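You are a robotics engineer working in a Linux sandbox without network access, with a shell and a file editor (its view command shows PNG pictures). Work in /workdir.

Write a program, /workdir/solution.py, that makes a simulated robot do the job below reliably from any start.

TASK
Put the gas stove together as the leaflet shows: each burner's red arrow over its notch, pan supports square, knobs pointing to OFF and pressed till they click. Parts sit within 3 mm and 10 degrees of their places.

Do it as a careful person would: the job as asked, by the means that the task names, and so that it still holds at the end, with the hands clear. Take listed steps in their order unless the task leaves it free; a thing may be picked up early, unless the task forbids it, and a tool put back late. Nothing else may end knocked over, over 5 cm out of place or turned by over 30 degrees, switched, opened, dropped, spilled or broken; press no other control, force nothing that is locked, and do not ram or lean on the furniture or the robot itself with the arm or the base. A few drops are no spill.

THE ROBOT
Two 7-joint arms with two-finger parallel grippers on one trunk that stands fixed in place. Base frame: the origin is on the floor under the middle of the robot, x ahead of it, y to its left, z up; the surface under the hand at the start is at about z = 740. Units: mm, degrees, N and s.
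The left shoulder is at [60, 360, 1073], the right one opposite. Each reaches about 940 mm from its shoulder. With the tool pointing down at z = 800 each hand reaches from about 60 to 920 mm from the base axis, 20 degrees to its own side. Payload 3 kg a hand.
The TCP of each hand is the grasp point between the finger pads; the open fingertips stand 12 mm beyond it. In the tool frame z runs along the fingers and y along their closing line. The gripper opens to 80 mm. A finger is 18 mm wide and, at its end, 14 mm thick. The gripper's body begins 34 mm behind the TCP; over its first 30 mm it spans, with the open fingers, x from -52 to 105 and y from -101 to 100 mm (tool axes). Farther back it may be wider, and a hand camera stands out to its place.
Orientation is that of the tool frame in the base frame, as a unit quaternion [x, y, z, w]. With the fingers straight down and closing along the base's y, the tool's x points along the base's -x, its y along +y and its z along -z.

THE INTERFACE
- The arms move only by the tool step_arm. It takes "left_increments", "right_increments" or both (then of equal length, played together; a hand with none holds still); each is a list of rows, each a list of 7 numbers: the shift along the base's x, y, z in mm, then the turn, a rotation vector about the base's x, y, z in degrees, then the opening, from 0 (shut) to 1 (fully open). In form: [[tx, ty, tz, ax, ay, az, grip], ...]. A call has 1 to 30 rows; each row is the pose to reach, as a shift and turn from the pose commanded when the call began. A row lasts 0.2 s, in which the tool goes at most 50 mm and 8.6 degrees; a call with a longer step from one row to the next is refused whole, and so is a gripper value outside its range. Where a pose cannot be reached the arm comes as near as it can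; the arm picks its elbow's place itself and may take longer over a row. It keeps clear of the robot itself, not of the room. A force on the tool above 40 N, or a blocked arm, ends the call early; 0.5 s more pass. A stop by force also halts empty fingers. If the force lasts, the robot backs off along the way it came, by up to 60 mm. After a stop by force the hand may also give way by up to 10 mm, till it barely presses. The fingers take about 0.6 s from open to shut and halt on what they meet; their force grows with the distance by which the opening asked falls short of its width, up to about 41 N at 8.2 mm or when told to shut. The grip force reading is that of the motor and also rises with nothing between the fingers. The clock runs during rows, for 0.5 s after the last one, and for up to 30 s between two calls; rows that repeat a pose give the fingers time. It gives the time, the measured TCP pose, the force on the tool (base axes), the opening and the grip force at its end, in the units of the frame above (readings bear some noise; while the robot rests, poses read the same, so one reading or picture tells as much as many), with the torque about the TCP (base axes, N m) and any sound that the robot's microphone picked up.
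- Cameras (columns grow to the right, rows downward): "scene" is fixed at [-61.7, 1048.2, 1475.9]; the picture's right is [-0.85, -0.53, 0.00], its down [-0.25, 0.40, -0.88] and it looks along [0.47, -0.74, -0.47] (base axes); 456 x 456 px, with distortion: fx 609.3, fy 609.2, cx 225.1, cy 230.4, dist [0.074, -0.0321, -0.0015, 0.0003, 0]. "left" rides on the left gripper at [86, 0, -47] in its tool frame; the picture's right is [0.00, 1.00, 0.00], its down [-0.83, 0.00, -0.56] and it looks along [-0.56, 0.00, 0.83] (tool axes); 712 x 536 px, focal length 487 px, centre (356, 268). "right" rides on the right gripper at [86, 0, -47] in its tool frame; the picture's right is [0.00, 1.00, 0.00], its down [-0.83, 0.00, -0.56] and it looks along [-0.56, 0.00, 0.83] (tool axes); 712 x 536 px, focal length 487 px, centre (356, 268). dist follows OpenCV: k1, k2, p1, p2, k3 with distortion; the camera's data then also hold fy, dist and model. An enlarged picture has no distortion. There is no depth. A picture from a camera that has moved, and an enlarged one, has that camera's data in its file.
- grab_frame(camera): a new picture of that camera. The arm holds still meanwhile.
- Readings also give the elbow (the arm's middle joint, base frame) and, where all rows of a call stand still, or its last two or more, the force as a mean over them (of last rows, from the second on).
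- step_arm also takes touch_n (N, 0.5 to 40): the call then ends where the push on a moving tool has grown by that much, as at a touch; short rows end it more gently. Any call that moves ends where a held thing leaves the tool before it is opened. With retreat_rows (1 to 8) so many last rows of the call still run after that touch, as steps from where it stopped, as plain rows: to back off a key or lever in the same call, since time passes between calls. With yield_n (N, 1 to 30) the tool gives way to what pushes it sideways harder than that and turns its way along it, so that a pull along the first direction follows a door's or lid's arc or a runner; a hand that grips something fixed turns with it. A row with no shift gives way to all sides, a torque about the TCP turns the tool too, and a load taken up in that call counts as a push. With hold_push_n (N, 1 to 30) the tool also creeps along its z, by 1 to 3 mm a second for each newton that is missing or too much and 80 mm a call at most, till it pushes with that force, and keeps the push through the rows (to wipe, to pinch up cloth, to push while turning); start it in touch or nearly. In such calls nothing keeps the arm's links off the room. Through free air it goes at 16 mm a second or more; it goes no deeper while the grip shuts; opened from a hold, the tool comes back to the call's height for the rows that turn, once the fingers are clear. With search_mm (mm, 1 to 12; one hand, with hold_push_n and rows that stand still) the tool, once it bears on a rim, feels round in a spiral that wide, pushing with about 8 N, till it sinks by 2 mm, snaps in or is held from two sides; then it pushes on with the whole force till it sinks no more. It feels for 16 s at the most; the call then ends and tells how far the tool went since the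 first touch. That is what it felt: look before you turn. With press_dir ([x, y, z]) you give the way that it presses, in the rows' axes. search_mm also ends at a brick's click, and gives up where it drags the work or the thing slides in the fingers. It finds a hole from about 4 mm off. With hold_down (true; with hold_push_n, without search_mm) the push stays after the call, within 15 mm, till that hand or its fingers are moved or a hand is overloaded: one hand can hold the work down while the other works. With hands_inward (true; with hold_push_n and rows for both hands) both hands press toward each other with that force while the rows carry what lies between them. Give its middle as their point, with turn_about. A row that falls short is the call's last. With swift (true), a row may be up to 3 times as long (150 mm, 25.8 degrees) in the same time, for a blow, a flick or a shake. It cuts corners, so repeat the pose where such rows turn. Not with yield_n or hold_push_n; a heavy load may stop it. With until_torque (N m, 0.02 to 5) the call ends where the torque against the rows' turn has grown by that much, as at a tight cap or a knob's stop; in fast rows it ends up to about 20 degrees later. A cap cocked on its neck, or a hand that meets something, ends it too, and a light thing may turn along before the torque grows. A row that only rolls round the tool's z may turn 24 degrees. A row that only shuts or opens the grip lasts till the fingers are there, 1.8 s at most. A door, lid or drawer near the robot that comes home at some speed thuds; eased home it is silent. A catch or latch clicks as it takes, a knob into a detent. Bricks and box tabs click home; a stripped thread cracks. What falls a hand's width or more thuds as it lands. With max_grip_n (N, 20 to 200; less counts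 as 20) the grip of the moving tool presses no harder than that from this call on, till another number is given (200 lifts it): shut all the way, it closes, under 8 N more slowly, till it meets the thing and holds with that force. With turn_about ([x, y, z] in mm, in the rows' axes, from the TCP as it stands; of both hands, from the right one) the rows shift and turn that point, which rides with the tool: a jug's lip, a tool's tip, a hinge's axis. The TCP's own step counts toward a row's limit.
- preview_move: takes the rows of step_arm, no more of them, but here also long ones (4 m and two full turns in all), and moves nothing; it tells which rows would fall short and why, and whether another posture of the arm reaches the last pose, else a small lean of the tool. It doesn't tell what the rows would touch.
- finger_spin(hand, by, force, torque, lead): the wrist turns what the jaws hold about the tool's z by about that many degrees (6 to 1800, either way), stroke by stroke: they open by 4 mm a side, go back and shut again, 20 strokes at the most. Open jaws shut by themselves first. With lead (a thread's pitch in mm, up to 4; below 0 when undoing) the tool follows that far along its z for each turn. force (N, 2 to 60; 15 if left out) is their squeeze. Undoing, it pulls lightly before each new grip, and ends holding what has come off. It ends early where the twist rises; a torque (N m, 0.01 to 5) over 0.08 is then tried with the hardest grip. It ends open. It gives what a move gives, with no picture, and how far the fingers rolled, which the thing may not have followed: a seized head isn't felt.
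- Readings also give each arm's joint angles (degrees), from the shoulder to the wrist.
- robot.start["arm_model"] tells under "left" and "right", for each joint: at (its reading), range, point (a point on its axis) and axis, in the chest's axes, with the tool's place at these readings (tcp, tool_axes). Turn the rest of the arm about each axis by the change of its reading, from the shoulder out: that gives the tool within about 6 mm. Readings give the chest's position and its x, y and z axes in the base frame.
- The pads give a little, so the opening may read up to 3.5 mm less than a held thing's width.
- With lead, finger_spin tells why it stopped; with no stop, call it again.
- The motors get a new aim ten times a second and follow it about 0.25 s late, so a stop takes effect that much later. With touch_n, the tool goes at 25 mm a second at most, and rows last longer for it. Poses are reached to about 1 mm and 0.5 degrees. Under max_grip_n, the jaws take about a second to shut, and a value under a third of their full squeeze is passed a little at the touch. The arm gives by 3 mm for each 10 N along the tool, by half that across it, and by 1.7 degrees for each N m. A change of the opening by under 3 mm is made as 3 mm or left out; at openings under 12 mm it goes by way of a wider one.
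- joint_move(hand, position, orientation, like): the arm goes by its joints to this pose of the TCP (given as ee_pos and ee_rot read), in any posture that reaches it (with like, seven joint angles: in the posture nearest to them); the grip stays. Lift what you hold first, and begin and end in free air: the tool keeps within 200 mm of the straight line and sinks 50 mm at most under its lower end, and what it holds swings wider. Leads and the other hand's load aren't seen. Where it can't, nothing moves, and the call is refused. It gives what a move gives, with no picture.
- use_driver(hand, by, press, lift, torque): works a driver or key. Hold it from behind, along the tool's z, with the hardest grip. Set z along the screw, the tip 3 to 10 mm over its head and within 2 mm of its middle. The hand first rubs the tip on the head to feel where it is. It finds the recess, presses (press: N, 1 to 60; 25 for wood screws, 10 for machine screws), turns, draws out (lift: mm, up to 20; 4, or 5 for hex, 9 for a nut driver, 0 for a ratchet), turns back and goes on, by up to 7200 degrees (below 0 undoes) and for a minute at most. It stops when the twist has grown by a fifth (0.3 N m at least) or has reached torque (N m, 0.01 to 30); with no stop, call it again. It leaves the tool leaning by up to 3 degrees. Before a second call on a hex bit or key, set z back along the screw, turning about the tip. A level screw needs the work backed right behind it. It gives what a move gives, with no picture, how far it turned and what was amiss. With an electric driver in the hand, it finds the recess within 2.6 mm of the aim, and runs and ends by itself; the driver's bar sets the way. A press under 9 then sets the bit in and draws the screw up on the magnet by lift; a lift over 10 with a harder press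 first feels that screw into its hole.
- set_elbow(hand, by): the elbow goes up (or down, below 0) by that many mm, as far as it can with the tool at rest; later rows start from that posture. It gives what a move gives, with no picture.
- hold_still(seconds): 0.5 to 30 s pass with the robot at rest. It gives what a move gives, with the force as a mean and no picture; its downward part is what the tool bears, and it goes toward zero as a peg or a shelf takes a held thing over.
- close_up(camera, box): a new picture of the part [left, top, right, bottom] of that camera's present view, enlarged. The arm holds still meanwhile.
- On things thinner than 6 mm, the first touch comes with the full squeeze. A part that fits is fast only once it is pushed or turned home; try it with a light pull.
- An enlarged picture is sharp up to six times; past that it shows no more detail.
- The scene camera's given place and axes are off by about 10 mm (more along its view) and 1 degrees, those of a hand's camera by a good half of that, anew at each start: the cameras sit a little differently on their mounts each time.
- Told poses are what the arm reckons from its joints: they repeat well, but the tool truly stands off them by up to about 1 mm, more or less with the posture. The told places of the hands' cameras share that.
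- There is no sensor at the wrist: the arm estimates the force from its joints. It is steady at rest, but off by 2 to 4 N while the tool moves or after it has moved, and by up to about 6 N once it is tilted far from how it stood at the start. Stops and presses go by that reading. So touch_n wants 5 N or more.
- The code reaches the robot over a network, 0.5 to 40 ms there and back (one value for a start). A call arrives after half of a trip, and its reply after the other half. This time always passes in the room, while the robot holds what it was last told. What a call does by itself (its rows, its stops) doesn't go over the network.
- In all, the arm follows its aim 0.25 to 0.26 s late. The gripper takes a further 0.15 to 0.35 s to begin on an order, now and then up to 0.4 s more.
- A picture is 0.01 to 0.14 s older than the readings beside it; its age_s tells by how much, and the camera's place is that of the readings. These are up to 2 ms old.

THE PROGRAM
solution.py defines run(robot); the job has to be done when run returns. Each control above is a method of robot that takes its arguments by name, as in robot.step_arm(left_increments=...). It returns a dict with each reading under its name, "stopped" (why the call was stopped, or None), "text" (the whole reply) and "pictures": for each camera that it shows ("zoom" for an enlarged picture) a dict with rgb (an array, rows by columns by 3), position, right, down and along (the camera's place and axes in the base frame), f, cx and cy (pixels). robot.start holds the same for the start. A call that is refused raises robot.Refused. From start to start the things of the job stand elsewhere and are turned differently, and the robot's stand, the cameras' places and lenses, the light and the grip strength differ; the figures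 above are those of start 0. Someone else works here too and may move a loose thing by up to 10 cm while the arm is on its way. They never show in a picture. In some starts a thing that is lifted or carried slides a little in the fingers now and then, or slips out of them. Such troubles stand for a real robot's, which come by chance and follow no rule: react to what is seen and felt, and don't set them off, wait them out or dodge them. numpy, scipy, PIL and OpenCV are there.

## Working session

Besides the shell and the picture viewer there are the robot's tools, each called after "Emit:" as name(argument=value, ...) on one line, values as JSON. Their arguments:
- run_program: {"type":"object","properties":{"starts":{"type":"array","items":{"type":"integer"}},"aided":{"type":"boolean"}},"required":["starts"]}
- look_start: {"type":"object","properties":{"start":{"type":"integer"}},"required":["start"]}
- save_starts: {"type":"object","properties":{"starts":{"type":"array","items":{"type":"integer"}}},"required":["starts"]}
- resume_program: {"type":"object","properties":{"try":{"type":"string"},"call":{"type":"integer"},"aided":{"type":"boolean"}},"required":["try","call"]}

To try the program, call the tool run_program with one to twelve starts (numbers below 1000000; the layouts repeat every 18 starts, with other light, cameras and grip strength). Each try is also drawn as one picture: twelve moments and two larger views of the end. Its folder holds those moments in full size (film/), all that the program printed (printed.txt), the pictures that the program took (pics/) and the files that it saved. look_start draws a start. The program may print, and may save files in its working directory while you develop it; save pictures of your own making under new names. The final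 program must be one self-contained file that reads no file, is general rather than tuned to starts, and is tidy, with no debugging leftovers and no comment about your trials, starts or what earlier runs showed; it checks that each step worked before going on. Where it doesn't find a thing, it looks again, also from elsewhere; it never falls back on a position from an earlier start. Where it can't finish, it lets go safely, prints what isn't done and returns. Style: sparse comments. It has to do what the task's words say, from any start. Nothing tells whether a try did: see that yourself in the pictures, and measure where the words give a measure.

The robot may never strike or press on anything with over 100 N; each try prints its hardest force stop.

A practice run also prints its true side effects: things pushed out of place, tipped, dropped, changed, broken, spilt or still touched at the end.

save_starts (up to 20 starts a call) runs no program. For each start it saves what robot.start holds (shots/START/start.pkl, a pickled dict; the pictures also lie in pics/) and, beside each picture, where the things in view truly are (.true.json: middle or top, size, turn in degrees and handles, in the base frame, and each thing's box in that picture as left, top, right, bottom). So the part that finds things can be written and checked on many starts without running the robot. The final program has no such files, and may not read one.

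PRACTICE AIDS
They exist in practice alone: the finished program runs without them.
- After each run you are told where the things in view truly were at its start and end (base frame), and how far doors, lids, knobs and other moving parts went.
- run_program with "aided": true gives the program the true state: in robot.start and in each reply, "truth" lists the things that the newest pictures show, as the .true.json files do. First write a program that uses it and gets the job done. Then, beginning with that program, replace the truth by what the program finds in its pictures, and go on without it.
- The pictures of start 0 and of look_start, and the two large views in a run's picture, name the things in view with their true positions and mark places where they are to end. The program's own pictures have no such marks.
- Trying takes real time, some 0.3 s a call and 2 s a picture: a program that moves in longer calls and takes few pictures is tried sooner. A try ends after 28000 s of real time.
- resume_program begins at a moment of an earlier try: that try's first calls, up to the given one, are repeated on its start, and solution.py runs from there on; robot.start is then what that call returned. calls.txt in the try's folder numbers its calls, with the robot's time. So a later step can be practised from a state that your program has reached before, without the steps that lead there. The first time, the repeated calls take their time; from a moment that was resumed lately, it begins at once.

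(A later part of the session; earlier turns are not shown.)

```bash
cd /workdir && cat src/6_job.py
```

```text
# ---------------------------------------------------------------- the job

STEPS = [(RING, 1), (RING, -1), (LARGE, 1), (SMALL, -1), (SUPPORT, 1), (SUPPORT, -1), (KNOB, 1), (KNOB, -1)]
TABLE_HEIGHT = 740.0
PROOF = {RING: (0.45, 0), SUPPORT: (0.38, 0.36), LARGE: (0.45, 0.12), SMALL: (0.45, 0.12), KNOB: (0.5, 0.7)}


class Thing:
    def __init__(self, shape, pose):
        self.shape, self.pose, self.place = shape, pose, None


def recognise(shape, views, pose, shift, rise, tilt):
    """The pose of a part of this shape near this one, or None."""
    pose, score = fit(shape, views, pose, shift, rise, tilt, 180)
    least_score, least_mark = PROOF[shape]
    if score < least_score or max(view.sees(carry(pose, shape.hull())).mean() for view in views) < 0.35:
        return None
    return pose if mark_strength(shape, views, pose) > least_mark else None


def nearest_turn(shape, pose, like):
    """Of the poses that look the same as this one, the one that is turned most like the other."""
    turn = wrap(heading(like) - heading(pose))
    return pose @ frame(yaw=turn - wrap(turn, shape.period) if shape.period else turn)


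class Job:
    def __init__(self, robot):
        self.robot = robot
        self.arms = {1: Arm(robot, "left"), -1: Arm(robot, "right")}
        self.stove, self.things, self.done = None, [], set()

    # ---- getting about

    def bodies(self, apart_from=None):
        """The things that stand in the way, but for those round the middle of this pose."""
        bodies = [(thing.shape, thing.pose) for thing in self.things]
        bodies += [(SOCKETS[side], self.stove @ frame([SOCKET_X, side * SOCKET_Y, 0])) for side in (1, -1)]
        bodies += [(SPINDLE, self.stove @ frame([0, side * SPINDLE_Y, 0])) for side in (1, -1)]
        return [(shape, pose) for shape, pose in bodies if apart_from is None or apart(pose, apart_from) > 12]

    def gap(self, poses, points, apart_from=None):
        if self.stove is None:
            return np.full(len(poses), 99.0)
        return clearance(self.stove, self.bodies(apart_from), poses, points)

    def effort(self, arm, poses, opening, apart_from=None):
        cost = arm.strain(poses)
        within = np.isfinite(cost)
        if within.any():
            cost[within] += crowding(self.gap(poses[within], hand_points(opening), apart_from))
        return cost

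    def travel(self, arm, goal, load=None):
        """Goes to the goal with the other arm out of the way, rising no more than the things between demand."""
        other = self.arms[-arm.sign]
        if other.miss(other.rest) > 30:
            self.cross(other, other.rest)
        self.cross(arm, goal, load)

    def cross(self, arm, goal, load=None):
        start, pace = arm.pose, FAST if load is None else LADEN
        points = hand_points(arm.opening) if load is None else np.vstack([hand_points(arm.opening), load])
        for floor in np.arange(min(start[2, 3], goal[2, 3]), 1200, 15):
            first, last = (shifted(pose, UP * max(floor - pose[2, 3], 0)) for pose in (start, goal))
            if self.gap(arm.path(first, last, np.linspace(0, 1, 40)), points).min() > (25 if load is None else 14):
                break
        for pose in (first, last, goal):
            if arm.miss(pose) > 4:
                arm.move(pose, pace)

    def look_at(self, arm, point, distance, turn=0.0, pitch=25.0):
        """A picture of the point from about this side and pitch."""
        ways = [(t, p, d) for t in range(-60, 61, 20) for p in range(-25, 36, 5) for d in (1, 1.3, 1.7)]
        poses = np.array([tool(point, arm.bearing(point) + turn + t, p) @ frame(-LENS - GAZE * distance * d)
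                          for t, p, d in ways])
        costs = self.effort(arm, poses, 110) + [(t / 30) ** 2 + ((p - pitch) / 15) ** 2 + 10 * (d - 1) for t, p, d in ways]
        if not np.isfinite(costs.min()):
            raise Trouble(f"the {arm.side} camera can't be brought there")
        self.travel(arm, poses[costs.argmin()])
        return arm.look()

    # ---- finding things

    def find_stove(self, arm):
        level = TABLE_HEIGHT + GLASS_HEIGHT
        spots = [(x, y) for x in (600, 450, 720) for y in (-150, 100, -400, 330)]
        for pitch in (15, -5):
            for x, y in spots:
                found = match_dots(self.look_at(arm, np.array([x, y, level]), 380, pitch=pitch), level)
                if found:
                    self.stove = found[0]
                    return
        raise Trouble("the stove was not found")

    def calibrate(self, arm):
        """Finds the camera's mounting error, and the stove and its sockets as this arm reckons them."""
        sightings, stove = [], self.stove
        outlooks = [(0, 0, 320, 0, 20), (0, 0, 170, 55, 15), (0, 0, 170, -55, 15), (0, 0, 170, 0, -20),
                    (10, 0, 160, 0, 30), (0, -70, 220, 25, 5), (0, 70, 220, -25, 5), (40, 0, 240, 0, 0),
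                    (0, 0, 200, 80, 0), (0, 0, 200, -80, 0)]
        for x, y, distance, turn, pitch in outlooks:
            view = self.look_at(arm, carry(stove, [x, y, 0]), distance, turn, pitch)
            found = match_dots(view, stove[2, 3])
            if found:
                sightings.append((view, found[1]))
            if len(sightings) >= 6:
                arm.mount, arm.stove, error = calibrate(sightings, stove, np.zeros(6))
                if error < 0.5:
                    break
        if arm.stove is None:
            raise Trouble(f"the {arm.side} camera could not make out the stove's dials")
        self.stove = arm.stove
        for side in (1, -1):
            socket = arm.stove @ frame([SOCKET_X, side * SOCKET_Y, 0])
            if side == arm.sign or side == 1:
                seen, score = fit(SOCKETS[side], [self.look_at(arm, socket[:3, 3], 170)], socket, 2.5, 0.3, 0.01, 0)
                if score > 0.45 and apart(seen, socket) < 3:
                    socket = seen
            arm.sockets[side] = socket

    def on_table(self, pose):
        x, y, _ = carry(inv(self.stove), pose[:3, 3])
        return x < GLASS_FRONT or abs(y) > GLASS_HALF_WIDTH

    def note(self, view, shapes):
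        """Enters the loose parts of these shapes that the picture shows on the table."""
        for shape in shapes:
            for guess in candidates(shape, view, self.stove[2, 3] - GLASS_HEIGHT, 4):
                guess = guess @ frame(yaw=heading(self.stove))
                pose = recognise(shape, [view], guess, 5, 1, 0.1) if self.on_table(guess) else None
                if pose is not None and not any(t.shape is shape and apart(t.pose, pose) < shape.radius for t in self.things):
                    self.things.append(Thing(shape, pose))

    def missing(self):
        wanted = [shape for shape, _ in STEPS]
        return [shape for shape in HANDLING if sum(t.shape is shape for t in self.things) < wanted.count(shape)]

    def survey(self, near=None):
        """Looks over the table, first round this pose, until all parts are accounted for."""
        spots = [(-110, -150), (-30, -440), (230, -430), (-110, 150), (-30, 440), (230, 430)]
        points = [carry(self.stove, [x, y, -GLASS_HEIGHT]) for x, y in spots]
        if near is not None:
            points = [near[:3, 3]] + sorted(points, key=lambda point: norm(point - near[:3, 3]))
        for distance, turn, pitch in ((400, 0, 20), (300, 40, 30)):
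            for point in points:
                if self.missing():
                    arm = self.arms[1 if point[1] > self.stove[1, 3] else -1]
                    self.note(self.look_at(arm, point, distance, turn, pitch), self.missing())

    # ---- one part

    def seat(self, arm, shape, side):
        base = arm.stove @ frame([0, side * SPINDLE_Y, 0]) if shape is KNOB else arm.sockets[side]
        return base @ HANDLING[shape].seat

    def plans(self, thing, side):
        """Ways to bring the thing to its seat, as (cost, arm, grasp, hold, goal), the easiest first."""
        how, plans = HANDLING[thing.shape], []
        for arm in self.arms.values():
            seat, picks = self.seat(arm, thing.shape, side), thing.pose @ how.grasps
            costs = how.costs + self.effort(arm, picks, how.opening, thing.pose)
            for i in np.flatnonzero(np.isfinite(costs)):
                goals = seat @ how.turns
                ends = shifted(goals @ how.holds[i], UP * how.drop)
                swing = abs(sum(arm.wrist_turn(ends)) - sum(arm.wrist_turn(picks[i])))
                total = costs[i] + self.effort(arm, ends, how.release, seat) + swing / 150
                if np.isfinite(total.min()):
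                    plans.append((total.min(), arm, how.grasps[i], how.holds[i], goals[total.argmin()]))
        return sorted(plans, key=lambda plan: plan[0])

    def choose(self, shape, side):
        options = []
        for thing in self.things:
            if thing.shape is shape and thing.place is None:
                far = apart(thing.pose, self.seat(self.arms[side], shape, side)) / 50
                options += [(cost + far, thing, *rest) for cost, *rest in self.plans(thing, side)]
        for _, thing, arm, grasp, hold, goal in sorted(options, key=lambda option: option[0])[:12]:
            pick, end = thing.pose @ grasp, goal @ hold
            if arm.reaches([shifted(pick, UP * 100), pick, shifted(thing.pose @ hold, UP * 110), shifted(end, UP * 40), end]):
                return thing, arm, grasp, hold, goal
        raise Trouble(f"no way to bring a {shape.name} to its place")

    def approach(self, arm, thing, grasp):
        """Brings the open hand over the thing; False if that no longer lies as it was planned for."""
        planned, views = thing.pose, []
        arm.jaws(HANDLING[thing.shape].opening)
        self.travel(arm, planned @ grasp @ frame([0, 0, -90]))
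        views.append(arm.look())
        pose = recognise(thing.shape, views, planned, 8, 1, 0.1)
        if pose is not None:
            thing.pose = pose = nearest_turn(thing.shape, pose, planned)
            if apart(pose, planned) > 6 or abs(wrap(heading(pose) - heading(planned))) > 8:
                return False
            arm.move(shifted(pose @ grasp, UP * 26), LADEN)
            views.append(arm.look())
            closer, score = fit(thing.shape, views[1:], pose, 2.5, 0.5, 0.1, 4 if thing.shape.period else 0)
            if score > 0.42 and apart(closer, pose) < 3:
                thing.pose = closer
                return True
        self.things.remove(thing)
        self.survey(planned)
        return False

    def take(self, arm, thing, grasp, hold):
        how, pick = HANDLING[thing.shape], thing.pose @ grasp
        arm.settle(shifted(pick, UP * 19))
        if arm.feel(pick) > 2.5:
            raise Trouble(f"the fingers met something above the {thing.shape.name}")
        arm.jaws(0)
        if not how.widths[0] < arm.opening < how.widths[1]:
            raise Trouble(f"the fingers did not close on the {thing.shape.name}")
        self.things.remove(thing)
        arm.move(shifted(thing.pose @ hold, UP * (90 if thing.shape is RING else 45)), (12.0, 4.0))

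    def in_hand(self, arm, shape, grip, bounds):
        """The held part's pose in the tool frame, from a new picture."""
        view = arm.look()
        pose, score = fit(shape, [view], arm.pose @ grip, *bounds, pivot=inv(grip)[:3, 3])
        return (inv(arm.pose) @ pose if score > 0.4 else grip), score

    def set_down(self, arm, shape, grip, goal):
        how = HANDLING[shape]
        self.travel(arm, shifted(goal @ inv(grip), UP * (how.entry + 12)), carry(grip, shape.hull()))
        for bounds in ((3, 3, 8, 8), (1.5, 1.5, 3, 3), (1.5, 1.5, 3, 3)):
            before, (grip, _) = grip, self.in_hand(arm, shape, grip, bounds)
            arm.settle(shifted(goal @ inv(grip), UP * (how.entry + 8)), grip[:3, 3])
            if norm(grip[:3, 3] - before[:3, 3]) < 1 and norm(turn_between(before, grip)) < 1.5:
                break
        end = goal @ inv(grip)
        arm.settle(shifted(end, UP * (how.entry + 3)), grip[:3, 3])
        short = arm.feel(shifted(end, UP * how.drop))
        if shape in (LARGE, SMALL):
            for turn in (3.5, -3.5, 7, -7, 11, -11):
                if short < 3:
                    break
                turned = goal @ frame(yaw=turn) @ inv(grip)
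                arm.move(shifted(turned, UP * (short + 2)), GENTLE)
                short = arm.feel(turned)
        arm.jaws(how.release)
        thing = Thing(shape, goal)
        self.things.append(thing)
        self.withdraw(arm)
        return thing

    def withdraw(self, arm):
        rolled = abs(arm.pose[2, 1]) > 0.25
        if rolled:
            arm.move(arm.pose @ frame([0, 0, -22]), GENTLE)
        arm.move(shifted(arm.pose, UP * 55), (15.0, 2.0))

    def inspect(self, arm, thing, side):
        """Whether the thing sits in its place; its pose is brought up to date."""
        seat = self.seat(arm, thing.shape, side)
        middle = carry(seat, UP * thing.shape.height / 2)
        views = [self.look_at(arm, middle, 100 + 1.7 * thing.shape.radius, turn, pitch) for turn, pitch in ((0, 25), (0, -5))]
        pose = recognise(thing.shape, views, thing.pose, 5, 5, 6)
        if pose is None:
            self.things.remove(thing)
            return False
        thing.pose = pose
        turn = abs(wrap(heading(pose) - heading(seat), thing.shape.period)) if thing.shape.period else 0
        return apart(pose, seat) < 2.2 and abs(pose[2, 3] - seat[2, 3]) < 2.5 and lean(pose) < 3.5 and turn < 6

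    def press(self, arm, thing):
        """Presses the knob with the shut fingertips until it clicks."""
        top = carry(thing.pose, UP * (KNOB.height + 12))
        poses = np.array([tool(top, yaw) for yaw in range(0, 360, 15)])
        costs = self.effort(arm, poses, 0, thing.pose) + abs(sum(arm.wrist_turn(poses)) - sum(arm.wrist_turn(arm.pose))) / 90
        pose = poses[costs.argmin()]
        arm.jaws(0)
        self.travel(arm, shifted(pose, UP * 8))
        arm.heard = ""
        arm.feel(shifted(pose, UP * -4), step=1.5)
        touch = arm.pose
        for _ in range(14):
            if arm.heard or arm.reading[arm.side + "_contact_force"][2] > 34 or arm.step([[0, 0, -1.2, 0, 0, 0, 0]]):
                break
        clicked = bool(arm.heard)
        arm.move(shifted(touch, UP * 45), (15.0, 2.0))
        return clicked

    def fit_part(self, shape, side):
        if shape in self.missing():
            self.survey()
        if shape in self.missing():
            raise SystemError("lost")
        thing, arm, grasp, hold, goal = self.choose(shape, side)
        if not self.approach(arm, thing, grasp):
            return
        self.take(arm, thing, grasp, hold)
        thing = self.set_down(arm, shape, inv(hold), goal)
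        if self.inspect(arm, thing, side) and (shape is not KNOB or self.press(arm, thing)):
            thing.place = side
            self.done.add((shape, side))

    def let_go(self):
        for arm in self.arms.values():
            if arm.miss(arm.rest) > 30:
                arm.jaws(min(arm.opening + 12, 80))
                arm.go(shifted(arm.pose, UP * 70), LADEN)

    def work(self):
        self.find_stove(self.arms[-1])
        self.calibrate(self.arms[1])
        self.calibrate(self.arms[-1])
        self.survey()
        for step in STEPS:
            for _ in range(5):
                try:
                    self.fit_part(*step)
                except Trouble as trouble:
                    print(f"{step[0].name}: {trouble}")
                    self.let_go()
                if step in self.done:
                    break
            else:
                raise Trouble(f"gave up on a {step[0].name}")


def run(robot):
    job = Job(robot)
    try:
        job.work()
    except Trouble as trouble:
        print(trouble)
    for arm in job.arms.values():
        job.cross(arm, arm.rest)
```

```bash
cd /workdir && cat dev/build.sh dev/hook.py dev/trace.py dev/lib.py dev/v.py dev/s.sh dev/ed.py dev/t4.py; ls runs
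```

```text
#!/bin/bash
cd /workdir
cat src/[1-9]_*.py > solution.py
if [ "$1" != final ]; then cat dev/trace.py dev/hook.py >> solution.py; fi
python3 -c "import ast;ast.parse(open('solution.py').read())" && wc -l solution.py


# ======== development hook ========
import pickle as _pk, time as _tm, traceback as _tb
np.set_printoptions(precision=1, suppress=True, linewidth=200)
_LOG = {'views': [], 'fits': []}
_S = {'depth': 0, 't': 0.0, 'n': 0, 'truth': None, 'pic': None, 'quiet': 0}
def _d(v):
    if isinstance(v, np.ndarray) and v.shape == (4, 4):
        if v[2, 2] < -0.3:
            y, p, r = Rotation.from_matrix((v @ FLIP)[:3, :3]).as_euler('ZYX', degrees=True)
            return '<%.1f %.1f %.1f y%.0f p%.0f r%.0f>' % (*v[:3, 3], y, p, r)
        return '[%.1f %.1f %.1f y%.1f l%.1f]' % (*v[:3, 3], heading(v), lean(v))
    if isinstance(v, Shape): return v.name
    if isinstance(v, Thing): return v.shape.name + _d(v.pose)
    if isinstance(v, Arm): return v.side
    if isinstance(v, View): return 'V%s' % getattr(v, 'id', '')
    if isinstance(v, (tuple, list)): return '(' + ' '.join(_d(x) for x in v) + ')'
    if isinstance(v, (float, np.floating)): return '%.2f' % v
    if isinstance(v, np.ndarray) and v.size > 8: return '..'
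    return str(v)
def _p(*a): print('%4.0f %3d' % (_S['t'], _S['n']), ' ' * _S['depth'], *a)
def _trace(cls, name, pre=True, post=True):
    f = getattr(cls, name)
    def g(self, *a, **k):
        if pre: _p(name, *[_d(x) for x in a])
        _S['depth'] += 1
        try: r = f(self, *a, **k)
        finally: _S['depth'] -= 1
        if post and r is not None: _p(name, '->', _d(r))
        return r
    setattr(cls, name, g)
for _n in TRACE: _trace(Job, _n, post=_n not in QUIET)
_look = Arm.look
def _look2(self):
    v = _look(self); v.id = _S['n']; v.truth = _S['truth']
    _LOG['views'].append(dict(id=v.id, side=self.side, mount=self.mount, tool=v.tool, opening=v.opening, pic=_S['pic'], truth=v.truth))
    return v
Arm.look = _look2
_KEY = {'drip ring': ('ring', 0), 'pan support': ('support', 0), 'large burner': ('large', -90), 'small burner': ('small', -90), 'knob': ('knob', 90)}
_fit = fit
def fit(shape, views, pose, *a, **k):
    r = _fit(shape, views, pose, *a, **k)
    _LOG['fits'].append(dict(shape=shape.name, views=[v.id for v in views], start=pose, a=a, k=k, pose=r[0], score=r[1]))
    e = ''
    if views[-1].truth and shape.name in _KEY:
        key, off = _KEY[shape.name]; c = carry(r[0], UP * shape.height / 2)
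        T = [t for t in views[-1].truth if key in t['name']]
        if T:
            t = min(T, key=lambda t: norm(c - t['centre']))
            e = 'err %s y%.0f tl%d' % (c - t['centre'], wrap(heading(r[0]) - t['yaw'] - off, shape.period) if shape.period else 0, t['tilt'])
    if not _S['quiet'] or r[1] > 0.36: _p('fit', shape.name, _d(views), _d(r[0]), '%.2f' % r[1], 'c%.2f' % mark_strength(shape, views, r[0]) if shape.period else '', e)
    return r
_note = Job.note
def _note2(self, *a, **k):
    _S['quiet'] = 1
    try: return _note(self, *a, **k)
    finally: _S['quiet'] = 0
Job.note = _note2
_cal = calibrate
def calibrate(*a):
    r = _cal(*a); _p('cal', np.round(r[0], 2).tolist(), _d(r[1]), '%.2f' % r[2], len(a[0])); return r
_feel = Arm.feel
def _feel2(self, goal, *a, **k):
    r = _feel(self, goal, *a, **k); _p('feel short %.1f' % r, 'lat', (self.pose - goal)[:2, 3], 'F', self.reading[self.side + '_contact_force'], 'touch' if self.reading['stopped'] else '', 'q', np.round(self.reading[self.side + '_joint angles']).astype(int).tolist()); return r
Arm.feel = _feel2
class _Spy:
    def __init__(self, robot): self._r = robot; self.start = robot.start; self.Refused = robot.Refused
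    def __getattr__(self, name):
        f = getattr(self._r, name)
        def g(**k):
            _S['n'] += 1
            try: r = f(**k)
            except self._r.Refused as e:
                _p('REFUSED', name, str(e)[:200]); raise
            if 't' in r: _S['t'] = r['t']
            if name == 'grab_frame':
                _S['truth'] = r.get('truth'); _S['pic'] = {a: b for a, b in r['pictures'][k['camera']].items() if a != 'rgb'}
            if name == 'preview_move' and 'every row' not in r['text']: _p('preview', r['text'][:260].replace('\n', ' '))
            if r.get('stopped') and 'as was asked' not in r['stopped']: _p('STOP', r['stopped'][:200])
            if 'heard' in r['text']: _p([l for l in r['text'].splitlines() if 'heard' in l], r.get('left_contact_force'), r.get('right_contact_force'))
            if name == 'step_arm':
                side = 'left' if 'left_increments' in k else 'right'; rows = k[side + '_increments']
                if len(rows) == 1 and not any(rows[0][:6]) and rows[0][6] == 0: _p('shut', r[side + '_opening'], r[side + '_grip_force'])
                q = r[side + '_joint angles']
                if abs(q[4]) > 80 or q[5] < 4: _p('WRIST', side, q)
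            return r
        return g
_run = run
def run(robot):
    t0 = _tm.time()
    try: _run(_Spy(robot))
    except Exception: _p(_tb.format_exc())
    _p('END real %.0fs' % (_tm.time() - t0))
    _pk.dump(_LOG, open('log.pkl', 'wb'))


TRACE = ['calibrate', 'survey', 'fit_part', 'choose', 'approach', 'take', 'set_down', 'inspect', 'press', 'let_go']
QUIET = ['set_down']
import pickle,time,glob,os,sys,json
exec(''.join(open(f).read() for f in sorted(glob.glob('/workdir/src/[1-9]_*.py'))))
np.set_printoptions(precision=2,suppress=True,linewidth=160)
def oldview(n,mount,opening=80):
    d=pickle.load(open(n+'.pkl','rb')); v=View(d['pic'],mount,np.eye(4),opening)
    M=np.eye(4); M[:3,:3]=np.array([[0,1,0],[-.8268,0,-.5624],[-.5624,0,.8268]]).T; M[:3,3]=[86,0,-47]
    v.tool=v.told@inv(M); return v
def draw(view,items,crop=False,text=''):
    im=np.clip(255*(view.rgb/255)**.7,0,255).astype(np.uint8).copy()
    for shape,pose in items:
        t=shape.table; e=carry(inv(pose),view.pose[:3,3])-t[:,:3]
        a,b=((t[:,k:k+3]*e).sum(1)>0 for k in(6,9)); t=t[np.where(t[:,17]>0,a^b,a|b)]
        P=carry(pose,t[:,:3]); P=P[view.sees(P,[(shape,pose)])]
        for u in view.project(P): cv2.circle(im,tuple(np.round(u*16).astype(int)),18,(0,255,0),-1,cv2.LINE_AA,4)
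    cv2.putText(im,text,(4,im.shape[0]-8),0,.7,(255,255,0),2)
    return im
def tile(ims,cols,out,sc=.55):
    ims=[cv2.resize(i,None,fx=sc,fy=sc,interpolation=cv2.INTER_AREA) for i in ims]
    while len(ims)%cols: ims.append(np.zeros_like(ims[0]))
    cv2.imwrite(out,np.vstack([np.hstack(ims[i:i+cols]) for i in range(0,len(ims),cols)])[...,::-1])
def desc(p): return '[%.1f %.1f %.1f] yaw %.1f lean %.1f'%(*p[:3,3],heading(p),lean(p))

SH={s.name:s for s in (RING,SUPPORT,LARGE,SMALL,KNOB)}
class Log:
    def __init__(s,run):
        s.dir=glob.glob('/workdir/runs/%03d_start%s'%(int(str(run).split('.')[0]),str(run).split('.')[1] if '.' in str(run) else '*'))[0]; s.d=pickle.load(open(s.dir+'/log.pkl','rb'))
        fs=[f for f in sorted(glob.glob(s.dir+'/pics/*.png'),key=lambda f:int(os.path.basename(f).split('_')[0])) if not os.path.basename(f).startswith('000') and ('left' in f or 'right' in f)]
        s.v={v['id']:(v,f) for v,f in zip(s.d['views'],fs)}; s.fits=s.d['fits']
    def view(s,i):
        v,f=s.v[i]; w=View(dict(v['pic'],rgb=cv2.imread(f)[...,::-1]),v['mount'],v['tool'],v['opening']); w.id=i; w.truth=v['truth']; return w
    def show(s,ids,out='/workdir/dev/a.png',cols=3,sc=.7,least=.4):
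        ims=[]
        for i in ids:
            it=[(SH[f['shape']],f['pose']) for f in s.fits if i in f['views'] and f['shape'] in SH and f['score']>least]
            ims.append(draw(s.view(i),it,text=str(i)))
        tile(ims,min(cols,len(ims)),out,sc)
from lib import *
a=[x for x in sys.argv[2:] if not x.startswith('-')]; o={x[1]:float(x[2:]) for x in sys.argv[2:] if x.startswith('-')}
Log(sys.argv[1]).show([int(x) for x in a],cols=int(o.get('c',3)),sc=o.get('s',.7),least=o.get('l',.4))
#!/bin/bash
# short view of a run's log
for n in "$@"; do d=$(ls -d /workdir/runs/$(printf %03d $n)_*); echo "== $d"; grep -E "STOP|WRIST|REFUSED|heard|False|^[a-zA-Z]|END|Error|let_go|preview" $d/printed.txt | cut -c1-190 | head -${N:-25}; done
def sub(p,*pairs):
    p='/workdir/'+p; s=open(p).read()
    for a,b in zip(pairs[::2],pairs[1::2]):
        assert a in s,(p,a); s=s.replace(a,b)
    open(p,'w').write(s)
from lib import *
# the planner on the true layouts
class R: pass
KEY={RING:('ring',0),SUPPORT:('support',0),LARGE:('large',-90),SMALL:('small',-90),KNOB:('knob',90)}
def mk(s):
    r=R(); r.start=pickle.load(open('../shots/%d/start.pkl'%s,'rb')); job=Job(r); T={}
    for f in glob.glob('../shots/%d/pics/*.true.json'%s):
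        for t in json.load(open(f))['things']: T[(t['name'],tuple(t['centre']))]=t
    st=[t for t in T.values() if t['name']=='gas stove'][0]; job.stove=frame([st['centre'][0]-107,st['centre'][1],808])
    for a in job.arms.values():
        a.stove=job.stove; a.sockets={k:job.stove@frame([128,k*128,0]) for k in(1,-1)}; a.reaches=lambda g:True
    for sh,(k,off) in KEY.items():
        for t in T.values():
            if k in t['name']: job.things.append(Thing(sh,frame([*t['centre'][:2],740],t['yaw']+off)))
    return job
def ypr(v): return '%.0f/%.0f'%tuple(Rotation.from_matrix((v@FLIP)[:3,:3]).as_euler('ZYX',degrees=True)[:2])
if __name__=='__main__':
  for s in range(18):
    job=mk(s); out=[]; t0=time.time()
    for sh,side in STEPS:
        try: th,arm,g,h,goal=job.choose(sh,side)
        except Trouble as e: out.append('FAIL '+sh.name); continue
        c=job.plans(th,side)[0][0]
        out.append('%s%s %.1f %s>%s'%(sh.name.split()[-1][0],arm.side[0].upper(),c,ypr(th.pose@g),ypr(goal@h))); th.pose=goal; th.place=side
    print(s,'%.0fs'%(time.time()-t0),' | '.join(out))
002_start1
003_start0
004_start0
005_start0
006_start0
007_start1
008_start0
009_start0
010_start1
011_start1
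011_start2
011_start3
011_start4
```

```bash
cd /workdir && cut -c1-210 runs/011_start4/printed.txt | head -230; cat shots/4/pics/000_scene.true.json | head -80
```

```text
   7   4  calibrate left
  35  23   cal [-4.88, -5.22, -11.39, -0.02, -0.59, -0.23] [594.8 -200.2 807.9 y-0.0 l0.0] 0.05 6
  38  26   fit socket (V26) [723.4 -72.4 807.6 y-0.0 l0.0] 0.76  
  38  26  calibrate right
  66  45   cal [-3.77, 4.65, -15.21, -0.76, 0.46, -0.3] [595.2 -200.3 807.9 y0.0 l0.0] 0.09 6
  70  48   fit socket (V48) [723.4 -72.2 807.6 y0.0 l0.0] 0.75  
  73  51   fit socket (V51) [723.0 -328.2 807.6 y0.0 l0.0] 0.70  
  73  51  survey
  76  54   fit drip ring (V54) [501.5 -648.4 739.5 y0.0 l0.0] 0.76  err [ 0.5 -0.4 -0.5] y0 tl0
  76  54   fit small burner (V54) [497.1 -410.7 739.3 y-99.0 l0.0] 0.89 c0.39 err [ 0.1  0.3 -0.7] y0 tl0
  76  54   fit knob (V54) [499.4 -330.4 739.7 y-42.9 l0.0] 0.71 c1.23 err [ 0.4 -0.4 -0.3] y0 tl0
  76  54   fit knob (V54) [468.7 -147.8 739.5 y132.6 l0.0] 0.72 c1.18 err [ 0.7  0.2 -0.4] y1 tl0
  76  54   fit knob (V54) [495.3 -410.1 739.8 y-164.5 l0.0] 0.44 c0.24 err [ -3.7 -80.1  -0.1] y-122 tl0
  82  57   fit drip ring (V57) [501.6 -648.6 739.1 y0.0 l0.0] 0.69  err [ 0.6 -0.6 -0.9] y0 tl0
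  82  57   fit pan support (V57) [727.7 -666.5 739.6 y0.4 l0.0] 0.83 c0.69 err [ 0.7 -0.5  0.1] y0 tl0
  87  60   fit pan support (V60) [727.0 -666.7 739.4 y0.5 l0.0] 0.82 c0.73 err [ 0.  -0.7 -0.1] y0 tl0
  95  64   fit drip ring (V64) [586.3 212.6 739.7 y0.0 l0.0] 0.81  err [ 0.3 -0.4 -0.3] y0 tl0
  95  64   fit large burner (V64) [469.6 -25.5 739.9 y144.6 l0.0] 0.94 c0.32 err [-0.4 -0.5 -0.1] y-0 tl0
 100  67   fit pan support (V67) [795.6 160.4 739.3 y13.4 l0.0] 0.85 c0.68 err [ 0.6 -0.6 -0.2] y0 tl0
 100  67  fit_part drip ring 1
 100  67   choose drip ring 1
 100  68   choose -> (drip ring[586.3 212.6 739.7 y0.0 l0.0] left <0.0 75.5 16.2 y0 p0 r0> <0.0 80.3 15.1 y0 p0 r-35> [723.4 -72.4 807.6 y-0.0 l0.0])
 100  68   approach left drip ring[586.3 212.6 739.7 y0.0 l0.0] <0.0 75.5 16.2 y0 p0 r0>
 105  72    fit drip ring (V72) [585.8 212.2 739.7 y0.0 l0.0] 0.85  err [-0.2 -0.8 -0.3] y0 tl0
 108  75    fit drip ring (V75) [585.9 212.3 740.0 y0.0 l0.1] 0.86  err [-0.1 -0.7 -0. ] y0 tl0
 108  75   approach -> True
 108  75   take left drip ring[585.9 212.3 740.0 y0.0 l0.1] <0.0 75.5 16.2 y0 p0 r0> <0.0 80.3 15.1 y0 p0 r-35>
 114  79    feel short -0.1 lat [0.6 0.5] F [1.8, 1.1, 0.9]  q [10, 32, -2, 128, 4, 20, 5]
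 115  80    shut 5.8 35.5
 118  81   set_down left drip ring <-0.0 -57.1 58.4 y0 p0 r-35> [723.4 -72.4 807.6 y-0.0 l0.0]
 124  86    fit drip ring (V86) [725.7 -72.6 841.2 y1.3 l1.9] 0.70  err [-0.3 -0.4  0.2] y0 tl2
 127  89    fit drip ring (V89) [723.0 -72.1 835.4 y-0.1 l0.1] 0.70  err [ 0.  -0.1  0.4] y0 tl0
 133  93    feel short 0.2 lat [0.3 0. ] F [0.3, 0.6, 1.4]  q [6, 52, 22, 85, 24, 37, -1]
 137  96   inspect left drip ring[723.4 -72.4 807.6 y-0.0 l0.0] 1
 143 102    fit drip ring (V99 V102) [723.3 -72.8 807.7 y-0.0 l0.0] 0.74  err [ 0.3 -0.8 -0.3] y0 tl0
 143 102   inspect -> True
 143 102  fit_part drip ring -1
 143 102   choose drip ring -1
 143 103   choose -> (drip ring[501.5 -648.4 739.5 y0.0 l0.0] right <0.0 -75.5 16.2 y0 p0 r0> <0.0 -80.3 15.1 y0 p0 r35> [723.0 -328.2 807.6 y0.0 l0.0])
 143 103   approach right drip ring[501.5 -648.4 739.5 y0.0 l0.0] <0.0 -75.5 16.2 y0 p0 r0>
 153 108    fit drip ring (V108) [500.6 -648.4 739.9 y0.0 l0.0] 0.76  err [-0.4 -0.3 -0.1] y0 tl0
 155 111    fit drip ring (V111) [500.8 -648.4 739.9 y0.0 l0.0] 0.85  err [-0.2 -0.4 -0.1] y0 tl0
 155 111   approach -> True
 155 111   take right drip ring[500.8 -648.4 739.9 y0.0 l0.0] <0.0 -75.5 16.2 y0 p0 r0> <0.0 -80.3 15.1 y0 p0 r35>
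 159 113    feel short 0.3 lat [ 0.2 -0.1] F [1.2, -0.3, -0.5]  q [-27, 37, -11, 120, 16, 24, -51]
 160 114    shut 5.8 35.9
 163 115   set_down right drip ring <-0.0 57.1 58.4 y0 p0 r35> [723.0 -328.2 807.6 y0.0 l0.0]
 170 120    fit drip ring (V120) [718.2 -328.4 840.1 y3.1 l1.7] 0.74  err [ 0.2 -0.6  0.1] y0 tl2
 174 124    fit drip ring (V124) [722.9 -328.1 835.7 y-0.2 l0.2] 0.74  err [-0.1 -0.2 -0.3] y0 tl0
 182 130    feel short 0.1 lat [ 0.2 -0.5] F [1.1, -0.9, -0.2]  q [-19, 43, 9, 94, 33, 54, -32]
 187 133   inspect right drip ring[723.0 -328.2 807.6 y0.0 l0.0] -1
 193 139    fit drip ring (V136 V139) [723.7 -328.7 807.9 y0.0 l0.1] 0.75  err [ 0.7 -0.7 -0.1] y0 tl0
 193 139   inspect -> True
 193 139  fit_part large burner 1
 193 139   choose large burner 1
 193 140   choose -> (large burner[469.6 -25.5 739.9 y144.6 l0.0] right <-17.0 20.3 25.5 y-140 p0 r0> <-17.0 20.3 25.5 y-140 p0 r0> [723.4 -72.2 815.6 y-180.0 l0.0])
 193 140   approach right large burner[469.6 -25.5 739.9 y144.6 l0.0] <-17.0 20.3 25.5 y-140 p0 r0>
 199 144    fit large burner (V144) [470.1 -25.6 740.4 y144.7 l0.0] 0.87 c0.38 err [ 0.1 -0.6  0.4] y-0 tl0
 202 147    fit large burner (V147) [470.0 -25.6 740.0 y144.7 l0.0] 0.90 c0.41 err [ 0.  -0.6 -0. ] y-0 tl0
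 202 147   approach -> True
 202 147   take right large burner[470.0 -25.6 740.0 y144.7 l0.0] <-17.0 20.3 25.5 y-140 p0 r0> <-17.0 20.3 25.5 y-140 p0 r0>
 207 150    feel short 0.4 lat [ 0.2 -0.3] F [0.6, -0.4, 0.8]  q [28, 29, 7, 132, -11, 19, 40]
 208 151    shut 30.2 36.4
 209 152   set_down right large burner <0.0 26.5 25.5 y-140 p0 r0> [723.4 -72.2 815.6 y-180.0 l0.0]
 216 157    fit large burner (V157) [723.9 -72.9 840.5 y-179.8 l0.1] 0.88 c0.39 err [-0.1  0.1  0.5] y0 tl0
 219 161    fit large burner (V161) [723.9 -72.6 836.0 y-179.9 l0.1] 0.88 c0.39 err [-0.1 -0.6 -0. ] y0 tl0
 227 167    feel short 0.9 lat [ 0.1 -0.2] F [-0.2, -0.1, -0.4]  q [13, 49, 12, 80, -11, 52, -13]
 230 169   inspect right large burner[723.4 -72.2 815.6 y-180.0 l0.0] 1
 236 175    fit large burner (V172 V175) [723.5 -72.6 816.4 y-179.8 l0.3] 0.84 c0.40 err [-0.4 -0.6  0.4] y0 tl0
 236 175   inspect -> True
 236 175  fit_part small burner -1
 236 175   choose small burner -1
 236 176   choose -> (small burner[497.1 -410.7 739.3 y-99.0 l0.0] right <0.0 0.0 26.0 y130 p0 r0> <0.0 0.0 26.0 y130 p0 r0> [723.0 -328.2 815.6 y-180.0 l0.0])
 236 176   approach right small burner[497.1 -410.7 739.3 y-99.0 l0.0] <0.0 0.0 26.0 y130 p0 r0>
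 242 180    fit small burner (V180) [496.7 -410.7 739.8 y-99.0 l0.0] 0.89 c0.43 err [-0.3  0.3 -0.2] y0 tl0
 244 183    fit small burner (V183) [496.8 -410.8 740.2 y-99.0 l0.0] 0.89 c0.43 err [-0.2  0.2  0.2] y0 tl0
 244 183   approach -> True
 244 183   take right small burner[496.8 -410.8 740.2 y-99.0 l0.0] <0.0 0.0 26.0 y130 p0 r0> <0.0 0.0 26.0 y130 p0 r0>
 248 185    feel short 0.1 lat [-0.8  0.2] F [1.2, -0.9, 2.0]  q [-10, 22, 2, 146, -4, 12, -35]
 250 186    shut 67.4 35.4
 251 187    STOP stopped in row 6 (right hand): the held thing left the tool; the commanded pose is now the measured one
small burner: the right arm stopped in row 6 (right hand): the held thing left the tool; the commanded pose is now the measured one
 251 187  let_go
 254 189  fit_part small burner -1
 254 189   survey
 257 192    fit small burner (V192) [497.2 -412.7 739.4 y-99.6 l0.0] 0.90 c0.39 err [ 0.2 -0.7 -0.6] y0 tl0
 257 192   choose small burner -1
 257 193   choose -> (small burner[497.2 -412.7 739.4 y-99.6 l0.0] right <0.0 0.0 26.0 y100 p0 r0> <0.0 0.0 26.0 y100 p0 r0> [723.0 -328.2 815.6 y-180.0 l0.0])
 257 193   approach right small burner[497.2 -412.7 739.4 y-99.6 l0.0] <0.0 0.0 26.0 y100 p0 r0>
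 262 197    fit small burner (V197) [497.1 -412.9 740.0 y-99.6 l0.0] 0.87 c0.43 err [ 0.1 -0.9  0. ] y0 tl0
 265 200    fit small burner (V200) [497.0 -412.6 740.4 y-99.6 l0.0] 0.88 c0.42 err [ 0.  -0.6  0.4] y0 tl0
 265 200   approach -> True
 265 200   take right small burner[497.0 -412.6 740.4 y-99.6 l0.0] <0.0 0.0 26.0 y100 p0 r0> <0.0 0.0 26.0 y100 p0 r0>
 269 202    feel short 0.4 lat [ 0.2 -0.5] F [-0.8, -0.2, 0.7]  q [-11, 22, 3, 146, -4, 12, -4]
 270 203    shut 67.4 36.3
 272 204   set_down right small burner <-0.0 -0.0 26.0 y100 p0 r0> [723.0 -328.2 815.6 y-180.0 l0.0]
 280 209    fit small burner (V209) [722.3 -328.3 839.9 y-179.6 l0.5] 0.87 c0.45 err [ 0.4 -0.2  0.9] y0 tl1
 285 212    feel short 0.9 lat [0.3 0.4] F [1.0, -1.1, -1.5]  q [6, 37, -4, 101, 4, 42, 80]
 287 214   inspect right small burner[723.0 -328.2 815.6 y-180.0 l0.0] -1
 295 220    fit small burner (V217 V220) [723.4 -328.2 816.6 y-179.8 l0.4] 0.85 c0.43 err [-0.5 -0.2  0.6] y0 tl0
 295 220   inspect -> True
 295 220  fit_part pan support 1
 295 220   choose pan support 1
 295 221   choose -> (pan support[795.6 160.4 739.3 y13.4 l0.0] left <0.0 45.0 48.0 y-90 p-12 r0> <0.0 45.0 48.0 y-90 p-12 r0> [723.4 -72.4 810.8 y-0.0 l0.0])
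 295 221   approach left pan support[795.6 160.4 739.3 y13.4 l0.0] <0.0 45.0 48.0 y-90 p-12 r0>
 304 226    fit pan support (V226) [795.0 160.3 739.6 y13.4 l0.0] 0.80 c0.78 err [ 0.  -0.7  0.1] y0 tl0
 307 229    fit pan support (V229) [795.0 160.5 739.8 y13.4 l0.1] 0.69 c0.64 err [ 0.  -0.5  0.3] y0 tl0
 307 229   approach -> True
 307 229   take left pan support[795.0 160.5 739.8 y13.4 l0.1] <0.0 45.0 48.0 y-90 p-12 r0> <0.0 45.0 48.0 y-90 p-12 r0>
 310 231    feel short 0.2 lat [-0.  -0.3] F [0.0, 1.5, 1.3]  q [4, 54, 8, 81, 7, 41, -73]
 312 232    shut 4.3 36.1
 313 233   set_down left pan support <-34.0 -0.0 56.3 y-90 p0 r-12> [723.4 -72.4 810.8 y-0.0 l0.0]
 320 238    fit pan support (V238) [723.5 -69.3 825.6 y-0.1 l5.0] 0.65 c0.50 err [-0.5 -0.5 -0. ] y-0 tl4
 324 242    fit pan support (V242) [723.4 -72.8 824.1 y-0.3 l0.2] 0.66 c0.52 err [-0.6 -0.9 -0.4] y-0 tl0
 332 249    feel short 0.8 lat [-0.2  0.4] F [0.1, 1.5, 1.1]  q [17, 51, 15, 78, 6, 45, -68]
 335 251   inspect left pan support[723.4 -72.4 810.8 y-0.0 l0.0] 1
 341 257    fit pan support (V254 V257) [724.0 -71.9 809.6 y-0.1 l0.3] 0.57 c0.55 err [ 0.9 -0.8 -0.9] y-0 tl0
 341 257   inspect -> True
 341 257  fit_part pan support -1
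 341 257   choose pan support -1
 341 258   choose -> (pan support[727.7 -666.5 739.6 y0.4 l0.0] right <-45.0 0.0 48.0 y0 p-12 r0> <-45.0 0.0 48.0 y0 p-12 r0> [723.0 -328.2 810.8 y0.0 l0.0])
 341 258   approach right pan support[727.7 -666.5 739.6 y0.4 l0.0] <-45.0 0.0 48.0 y0 p-12 r0>
 351 263    fit pan support (V263) [727.3 -666.4 739.9 y0.5 l0.1] 0.79 c0.80 err [ 0.2 -0.4  0.4] y1 tl0
 353 266    fit pan support (V266) [727.0 -666.5 740.0 y0.5 l0.0] 0.77 c0.82 err [-0.  -0.5  0.5] y0 tl0
 353 266   approach -> True
 353 266   take right pan support[727.0 -666.5 740.0 y0.5 l0.0] <-45.0 0.0 48.0 y0 p-12 r0> <-45.0 0.0 48.0 y0 p-12 r0>
 357 268    feel short -0.7 lat [0.4 0.2] F [-0.6, -1.1, 0.9]  q [-30, 45, 3, 100, 8, 25, -35]
 359 269    shut 4.3 36.2
 360 270    STOP stopped in row 5 (right hand): the held thing left the tool; the commanded pose is now the measured one
pan support: the right arm stopped in row 5 (right hand): the held thing left the tool; the commanded pose is now the measured one
 360 270  let_go
 362 272  fit_part pan support -1
 362 272   survey
 366 275    fit pan support (V275) [724.8 -666.4 740.2 y1.0 l0.0] 0.86 c0.74 err [ 0.9 -0.4  0.7] y1 tl0
 366 275   choose pan support -1
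 366 276   choose -> (pan support[724.8 -666.4 740.2 y1.0 l0.0] right <-45.0 0.0 48.0 y0 p-12 r0> <-45.0 0.0 48.0 y0 p-12 r0> [723.0 -328.2 810.8 y0.0 l0.0])
 366 276   approach right pan support[724.8 -666.4 740.2 y1.0 l0.0] <-45.0 0.0 48.0 y0 p-12 r0>
 372 280    fit pan support (V280) [724.3 -666.1 739.8 y0.4 l0.0] 0.78 c0.79 err [ 0.3 -0.1  0.3] y0 tl0
 374 283    fit pan support (V283) [724.3 -666.3 740.0 y0.4 l0.0] 0.77 c0.82 err [ 0.3 -0.3  0.5] y0 tl0
 374 283   approach -> True
 374 283   take right pan support[724.3 -666.3 740.0 y0.4 l0.0] <-45.0 0.0 48.0 y0 p-12 r0> <-45.0 0.0 48.0 y0 p-12 r0>
 378 285    feel short 0.0 lat [0.1 0.5] F [1.0, -0.4, 0.7]  q [-28, 44, 2, 101, 10, 25, -36]
 380 286    shut 4.3 36.2
 381 287    STOP stopped in row 5 (right hand): the held thing left the tool; the commanded pose is now the measured one
pan support: the right arm stopped in row 5 (right hand): the held thing left the tool; the commanded pose is now the measured one
 381 287  let_go
 384 289  fit_part pan support -1
 384 289   survey
 388 292    fit pan support (V292) [720.0 -664.2 740.2 y1.1 l0.1] 0.88 c0.75 err [ 1.  -0.2  0.7] y0 tl0
 388 292   choose pan support -1
 388 293   choose -> (pan support[720.0 -664.2 740.2 y1.1 l0.1] right <-45.0 0.0 48.0 y0 p-12 r0> <-45.0 0.0 48.0 y0 p-12 r0> [723.0 -328.2 810.8 y0.0 l0.0])
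 388 293   approach right pan support[720.0 -664.2 740.2 y1.1 l0.1] <-45.0 0.0 48.0 y0 p-12 r0>
 393 297    fit pan support (V297) [719.4 -664.3 739.8 y0.7 l0.0] 0.78 c0.79 err [ 0.4 -0.3  0.3] y-0 tl0
 396 300    fit pan support (V300) [719.6 -664.3 740.1 y0.6 l0.0] 0.77 c0.81 err [ 0.6 -0.2  0.6] y-0 tl0
 396 300   approach -> True
 396 300   take right pan support[719.6 -664.3 740.1 y0.6 l0.0] <-45.0 0.0 48.0 y0 p-12 r0> <-45.0 0.0 48.0 y0 p-12 r0>
 401 303    feel short 0.3 lat [-0.1  0.1] F [1.7, -1.8, 0.2]  q [-27, 43, 0, 102, 12, 24, -38]
 402 304    shut 4.3 35.6
 404 305   set_down right pan support <-34.0 0.0 56.3 y0 p12 r0> [723.0 -328.2 810.8 y0.0 l0.0]
 411 310    fit pan support (V310) [722.6 -328.3 828.6 y0.1 l0.2] 0.75 c0.63 err [ 0.7 -0.4  0.1] y0 tl0
 418 315    feel short 0.6 lat [-0.   0.2] F [1.8, -0.2, -1.0]  q [4, 26, -1, 122, -2, 20, 5]
 420 317   inspect right pan support[723.0 -328.2 810.8 y0.0 l0.0] -1
 426 323    fit pan support (V320 V323) [722.9 -328.3 810.6 y-0.2 l0.1] 0.50 c0.54 err [-0.2 -0.2  0.1] y-0 tl0
 426 323   inspect -> True
 426 323  fit_part knob 1
 426 323   choose knob 1
 426 324   choose -> (knob[468.7 -147.8 739.5 y132.6 l0.0] left <0.0 0.0 23.0 y-120 p0 r0> <0.0 0.0 23.0 y-120 p0 r0> [594.8 -167.2 810.9 y-0.0 l0.0])
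 426 324   approach left knob[468.7 -147.8 739.5 y132.6 l0.0] <0.0 0.0 23.0 y-120 p0 r0>
 437 329    fit knob (V329) [468.9 -148.2 739.0 y130.2 l0.0] 0.68 c1.23 err [ 0.9 -0.2 -0.9] y-2 tl0
 440 332    fit knob (V332) [468.7 -148.4 739.5 y130.5 l0.0] 0.70 c1.23 err [ 0.7 -0.4 -0.5] y-1 tl0
 440 332   approach -> True
 440 332   take left knob[468.7 -148.4 739.5 y130.5 l0.0] <0.0 0.0 23.0 y-120 p0 r0> <0.0 0.0 23.0 y-120 p0 r0>
 445 335    feel short -0.8 lat [-0.3  0.2] F [-0.5, 0.0, 1.7]  q [45, 45, 6, 101, -7, 35, 66]
 446 336    shut 30.5 35.6
 448 337   set_down left knob <0.0 0.0 23.0 y-120 p0 r0> [594.8 -167.2 810.9 y-0.0 l0.0]
 459 343    fit knob (V343) [594.9 -166.1 834.7 y3.1 l1.6] 0.75 c1.22 err [0.2 0.7 0.7] y-1 tl2
 462 346    fit knob (V346) [595.2 -167.1 831.3 y0.2 l0.2] 0.73 c1.22 err [0.2 0.9 1.3] y-1 tl2
 471 353    feel short 1.3 lat [0.2 0.3] F [0.6, 0.8, 5.6]  q [26, 56, 27, 74, -27, 55, -66]
 474 355   inspect left knob[594.8 -167.2 810.9 y-0.0 l0.0] 1
 481 361    fit knob (V358 V361) [594.4 -167.0 811.9 y-0.0 l1.1] 0.70 c1.32 err [-0.4  0.   0.9] y-1 tl0
 481 361   inspect -> True
 481 361   press left knob[594.4 -167.0 811.9 y-0.0 l1.1]
 483 362    shut 0.0 27.9
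 488 365    feel short 3.6 lat [-0.2 -0.7] F [0.8, 0.3, 2.2] touch q [34, 53, 14, 72, -14, 57, 6]
 497 377    ['heard: snap'] [-7.1, 5.9, 24.8] [1.6, -1.4, 0.8]
 500 379   press -> True
 500 379  fit_part knob -1
 500 379   choose knob -1
 500 380   choose -> (knob[499.4 -330.4 739.7 y-42.9 l0.0] left <0.0 0.0 23.0 y20 p-24 r0> <0.0 0.0 23.0 y20 p-24 r0> [594.8 -233.2 810.9 y-0.0 l0.0])
 500 380   approach left knob[499.4 -330.4 739.7 y-42.9 l0.0] <0.0 0.0 23.0 y20 p-24 r0>
 504 384    fit knob (V384) [499.8 -330.8 739.5 y-42.3 l0.0] 0.66 c1.43 err [ 0.8 -0.8 -0.5] y1 tl0
 507 387    fit knob (V387) [499.8 -330.5 739.8 y-40.8 l0.0] 0.81 c0.97 err [ 0.8 -0.5 -0.1] y2 tl0
 507 387   approach -> True
 507 387   take left knob[499.8 -330.5 739.8 y-40.8 l0.0] <0.0 0.0 23.0 y20 p-24 r0> <0.0 0.0 23.0 y20 p-24 r0>
 511 389    feel short -0.4 lat [0.4 0.1] F [0.9, 2.5, 1.6]  q [60, 68, -2, 62, -23, 34, 57]
 512 390    shut 30.5 36.3
 514 391   set_down left knob <9.4 0.0 21.0 y22 p22 r9> [594.8 -233.2 810.9 y-0.0 l0.0]
 520 396    fit knob (V396) [590.6 -233.8 836.8 y-0.1 l1.4] 0.71 c0.23 err [-3.1 -0.8  0.8] y2 tl0
 524 401    fit knob (V401) [594.8 -232.9 831.6 y0.1 l0.5] 0.67 c0.22 err [-3.  -0.9  0.7] y2 tl1
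 528 404    feel short 13.4 lat [-0.2 -0.5] F [1.1, 3.0, 1.7] touch q [60, 60, -13, 63, -17, 50, 85]
 531 406   inspect left knob[594.8 -233.2 810.9 y-0.0 l0.0] -1
 538 412    fit knob (V409 V412) [602.0 -228.7 810.4 y-2.8 l1.7] 0.25 c0.30 err [-2.7  4.3 -6.5] y-2 tl40
 538 412   inspect -> False
 538 412  fit_part knob -1
 538 412   survey
 598 452  Traceback (most recent call last):
  File "solution.py", line 1129, in run
    try: _run(_Spy(robot))
         ~~~~^^^^^^^^^^^^^
  File "solution.py", line 1029, in run
    job.work()
    ~~~~~~~~^^
  File "solution.py", line 1016, in work
    self.fit_part(*step)
    ~~~~~~~~~~~~~^^^^^^^
  File "solution.py", line 1065, in g
    try: r = f(self, *a, **k)
             ~^^^^^^^^^^^^^^^
  File "solution.py", line 992, in fit_part
    raise SystemError("lost")
SystemError: lost

 598 452  END real 554s
{"time_s": 0.0, "things": [{"name": "burner drip ring", "centre": [586.0, 213.0, 746.0], "size": [160.0, 160.0, 12.0], "yaw": 167.0, "tilt": 0, "foot_top_z": [740.0, 752.0], "box": [158, 321, 258, 398]}, {"name": "large brass burner", "centre": [470.0, -25.0, 754.0], "size": [82.0, 80.0, 28.0], "yaw": -125.0, "tilt": 0, "foot_top_z": [740.0, 768.0], "box": [250, 255, 290, 281]}, {"name": "pan support", "centre": [795.0, 161.0, 765.0], "size": [152.0, 152.0, 51.0], "yaw": 13.0, "tilt": 0, "foot_top_z": [740.0, 791.0], "box": [35, 286, 131, 367]}, {"name": "burner drip ring", "centre": [501.0, -648.0, 746.0], "size": [160.0, 160.0, 12.0], "yaw": -14.0, "tilt": 0, "foot_top_z": [740.0, 752.0], "box": [223, 147, 272, 168]}, {"name": "small brass burner", "centre": [497.0, -411.0, 754.0], "size": [68.0, 66.0, 28.0], "yaw": -9.0, "tilt": 0, "foot_top_z": [740.0, 768.0], "box": [239, 179, 264, 195]}, {"name": "pan support", "centre": [727.0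, -666.0, 765.0], "size": [152.0, 152.0, 51.0], "yaw": 90.0, "tilt": 0, "foot_top_z": [740.0, 791.0], "box": [155, 133, 202, 164]}, {"name": "gas knob", "centre": [468.0, -148.0, 752.0], "size": [39.0, 37.0, 24.0], "yaw": 42.0, "tilt": 0, "foot_top_z": [740.0, 764.0], "box": [258, 230, 275, 247]}, {"name": "gas knob", "centre": [499.0, -330.0, 752.0], "size": [39.0, 37.0, 24.0], "yaw": -133.0, "tilt": 0, "foot_top_z": [740.0, 764.0], "box": [244, 195, 258, 209]}, {"name": "gas stove", "centre": [702.0, -200.0, 784.0], "size": [500.0, 288.0, 88.0], "yaw": -90.0, "tilt": 0, "foot_top_z": [740.0, 828.0], "box": [82, 162, 230, 288]}]}
```

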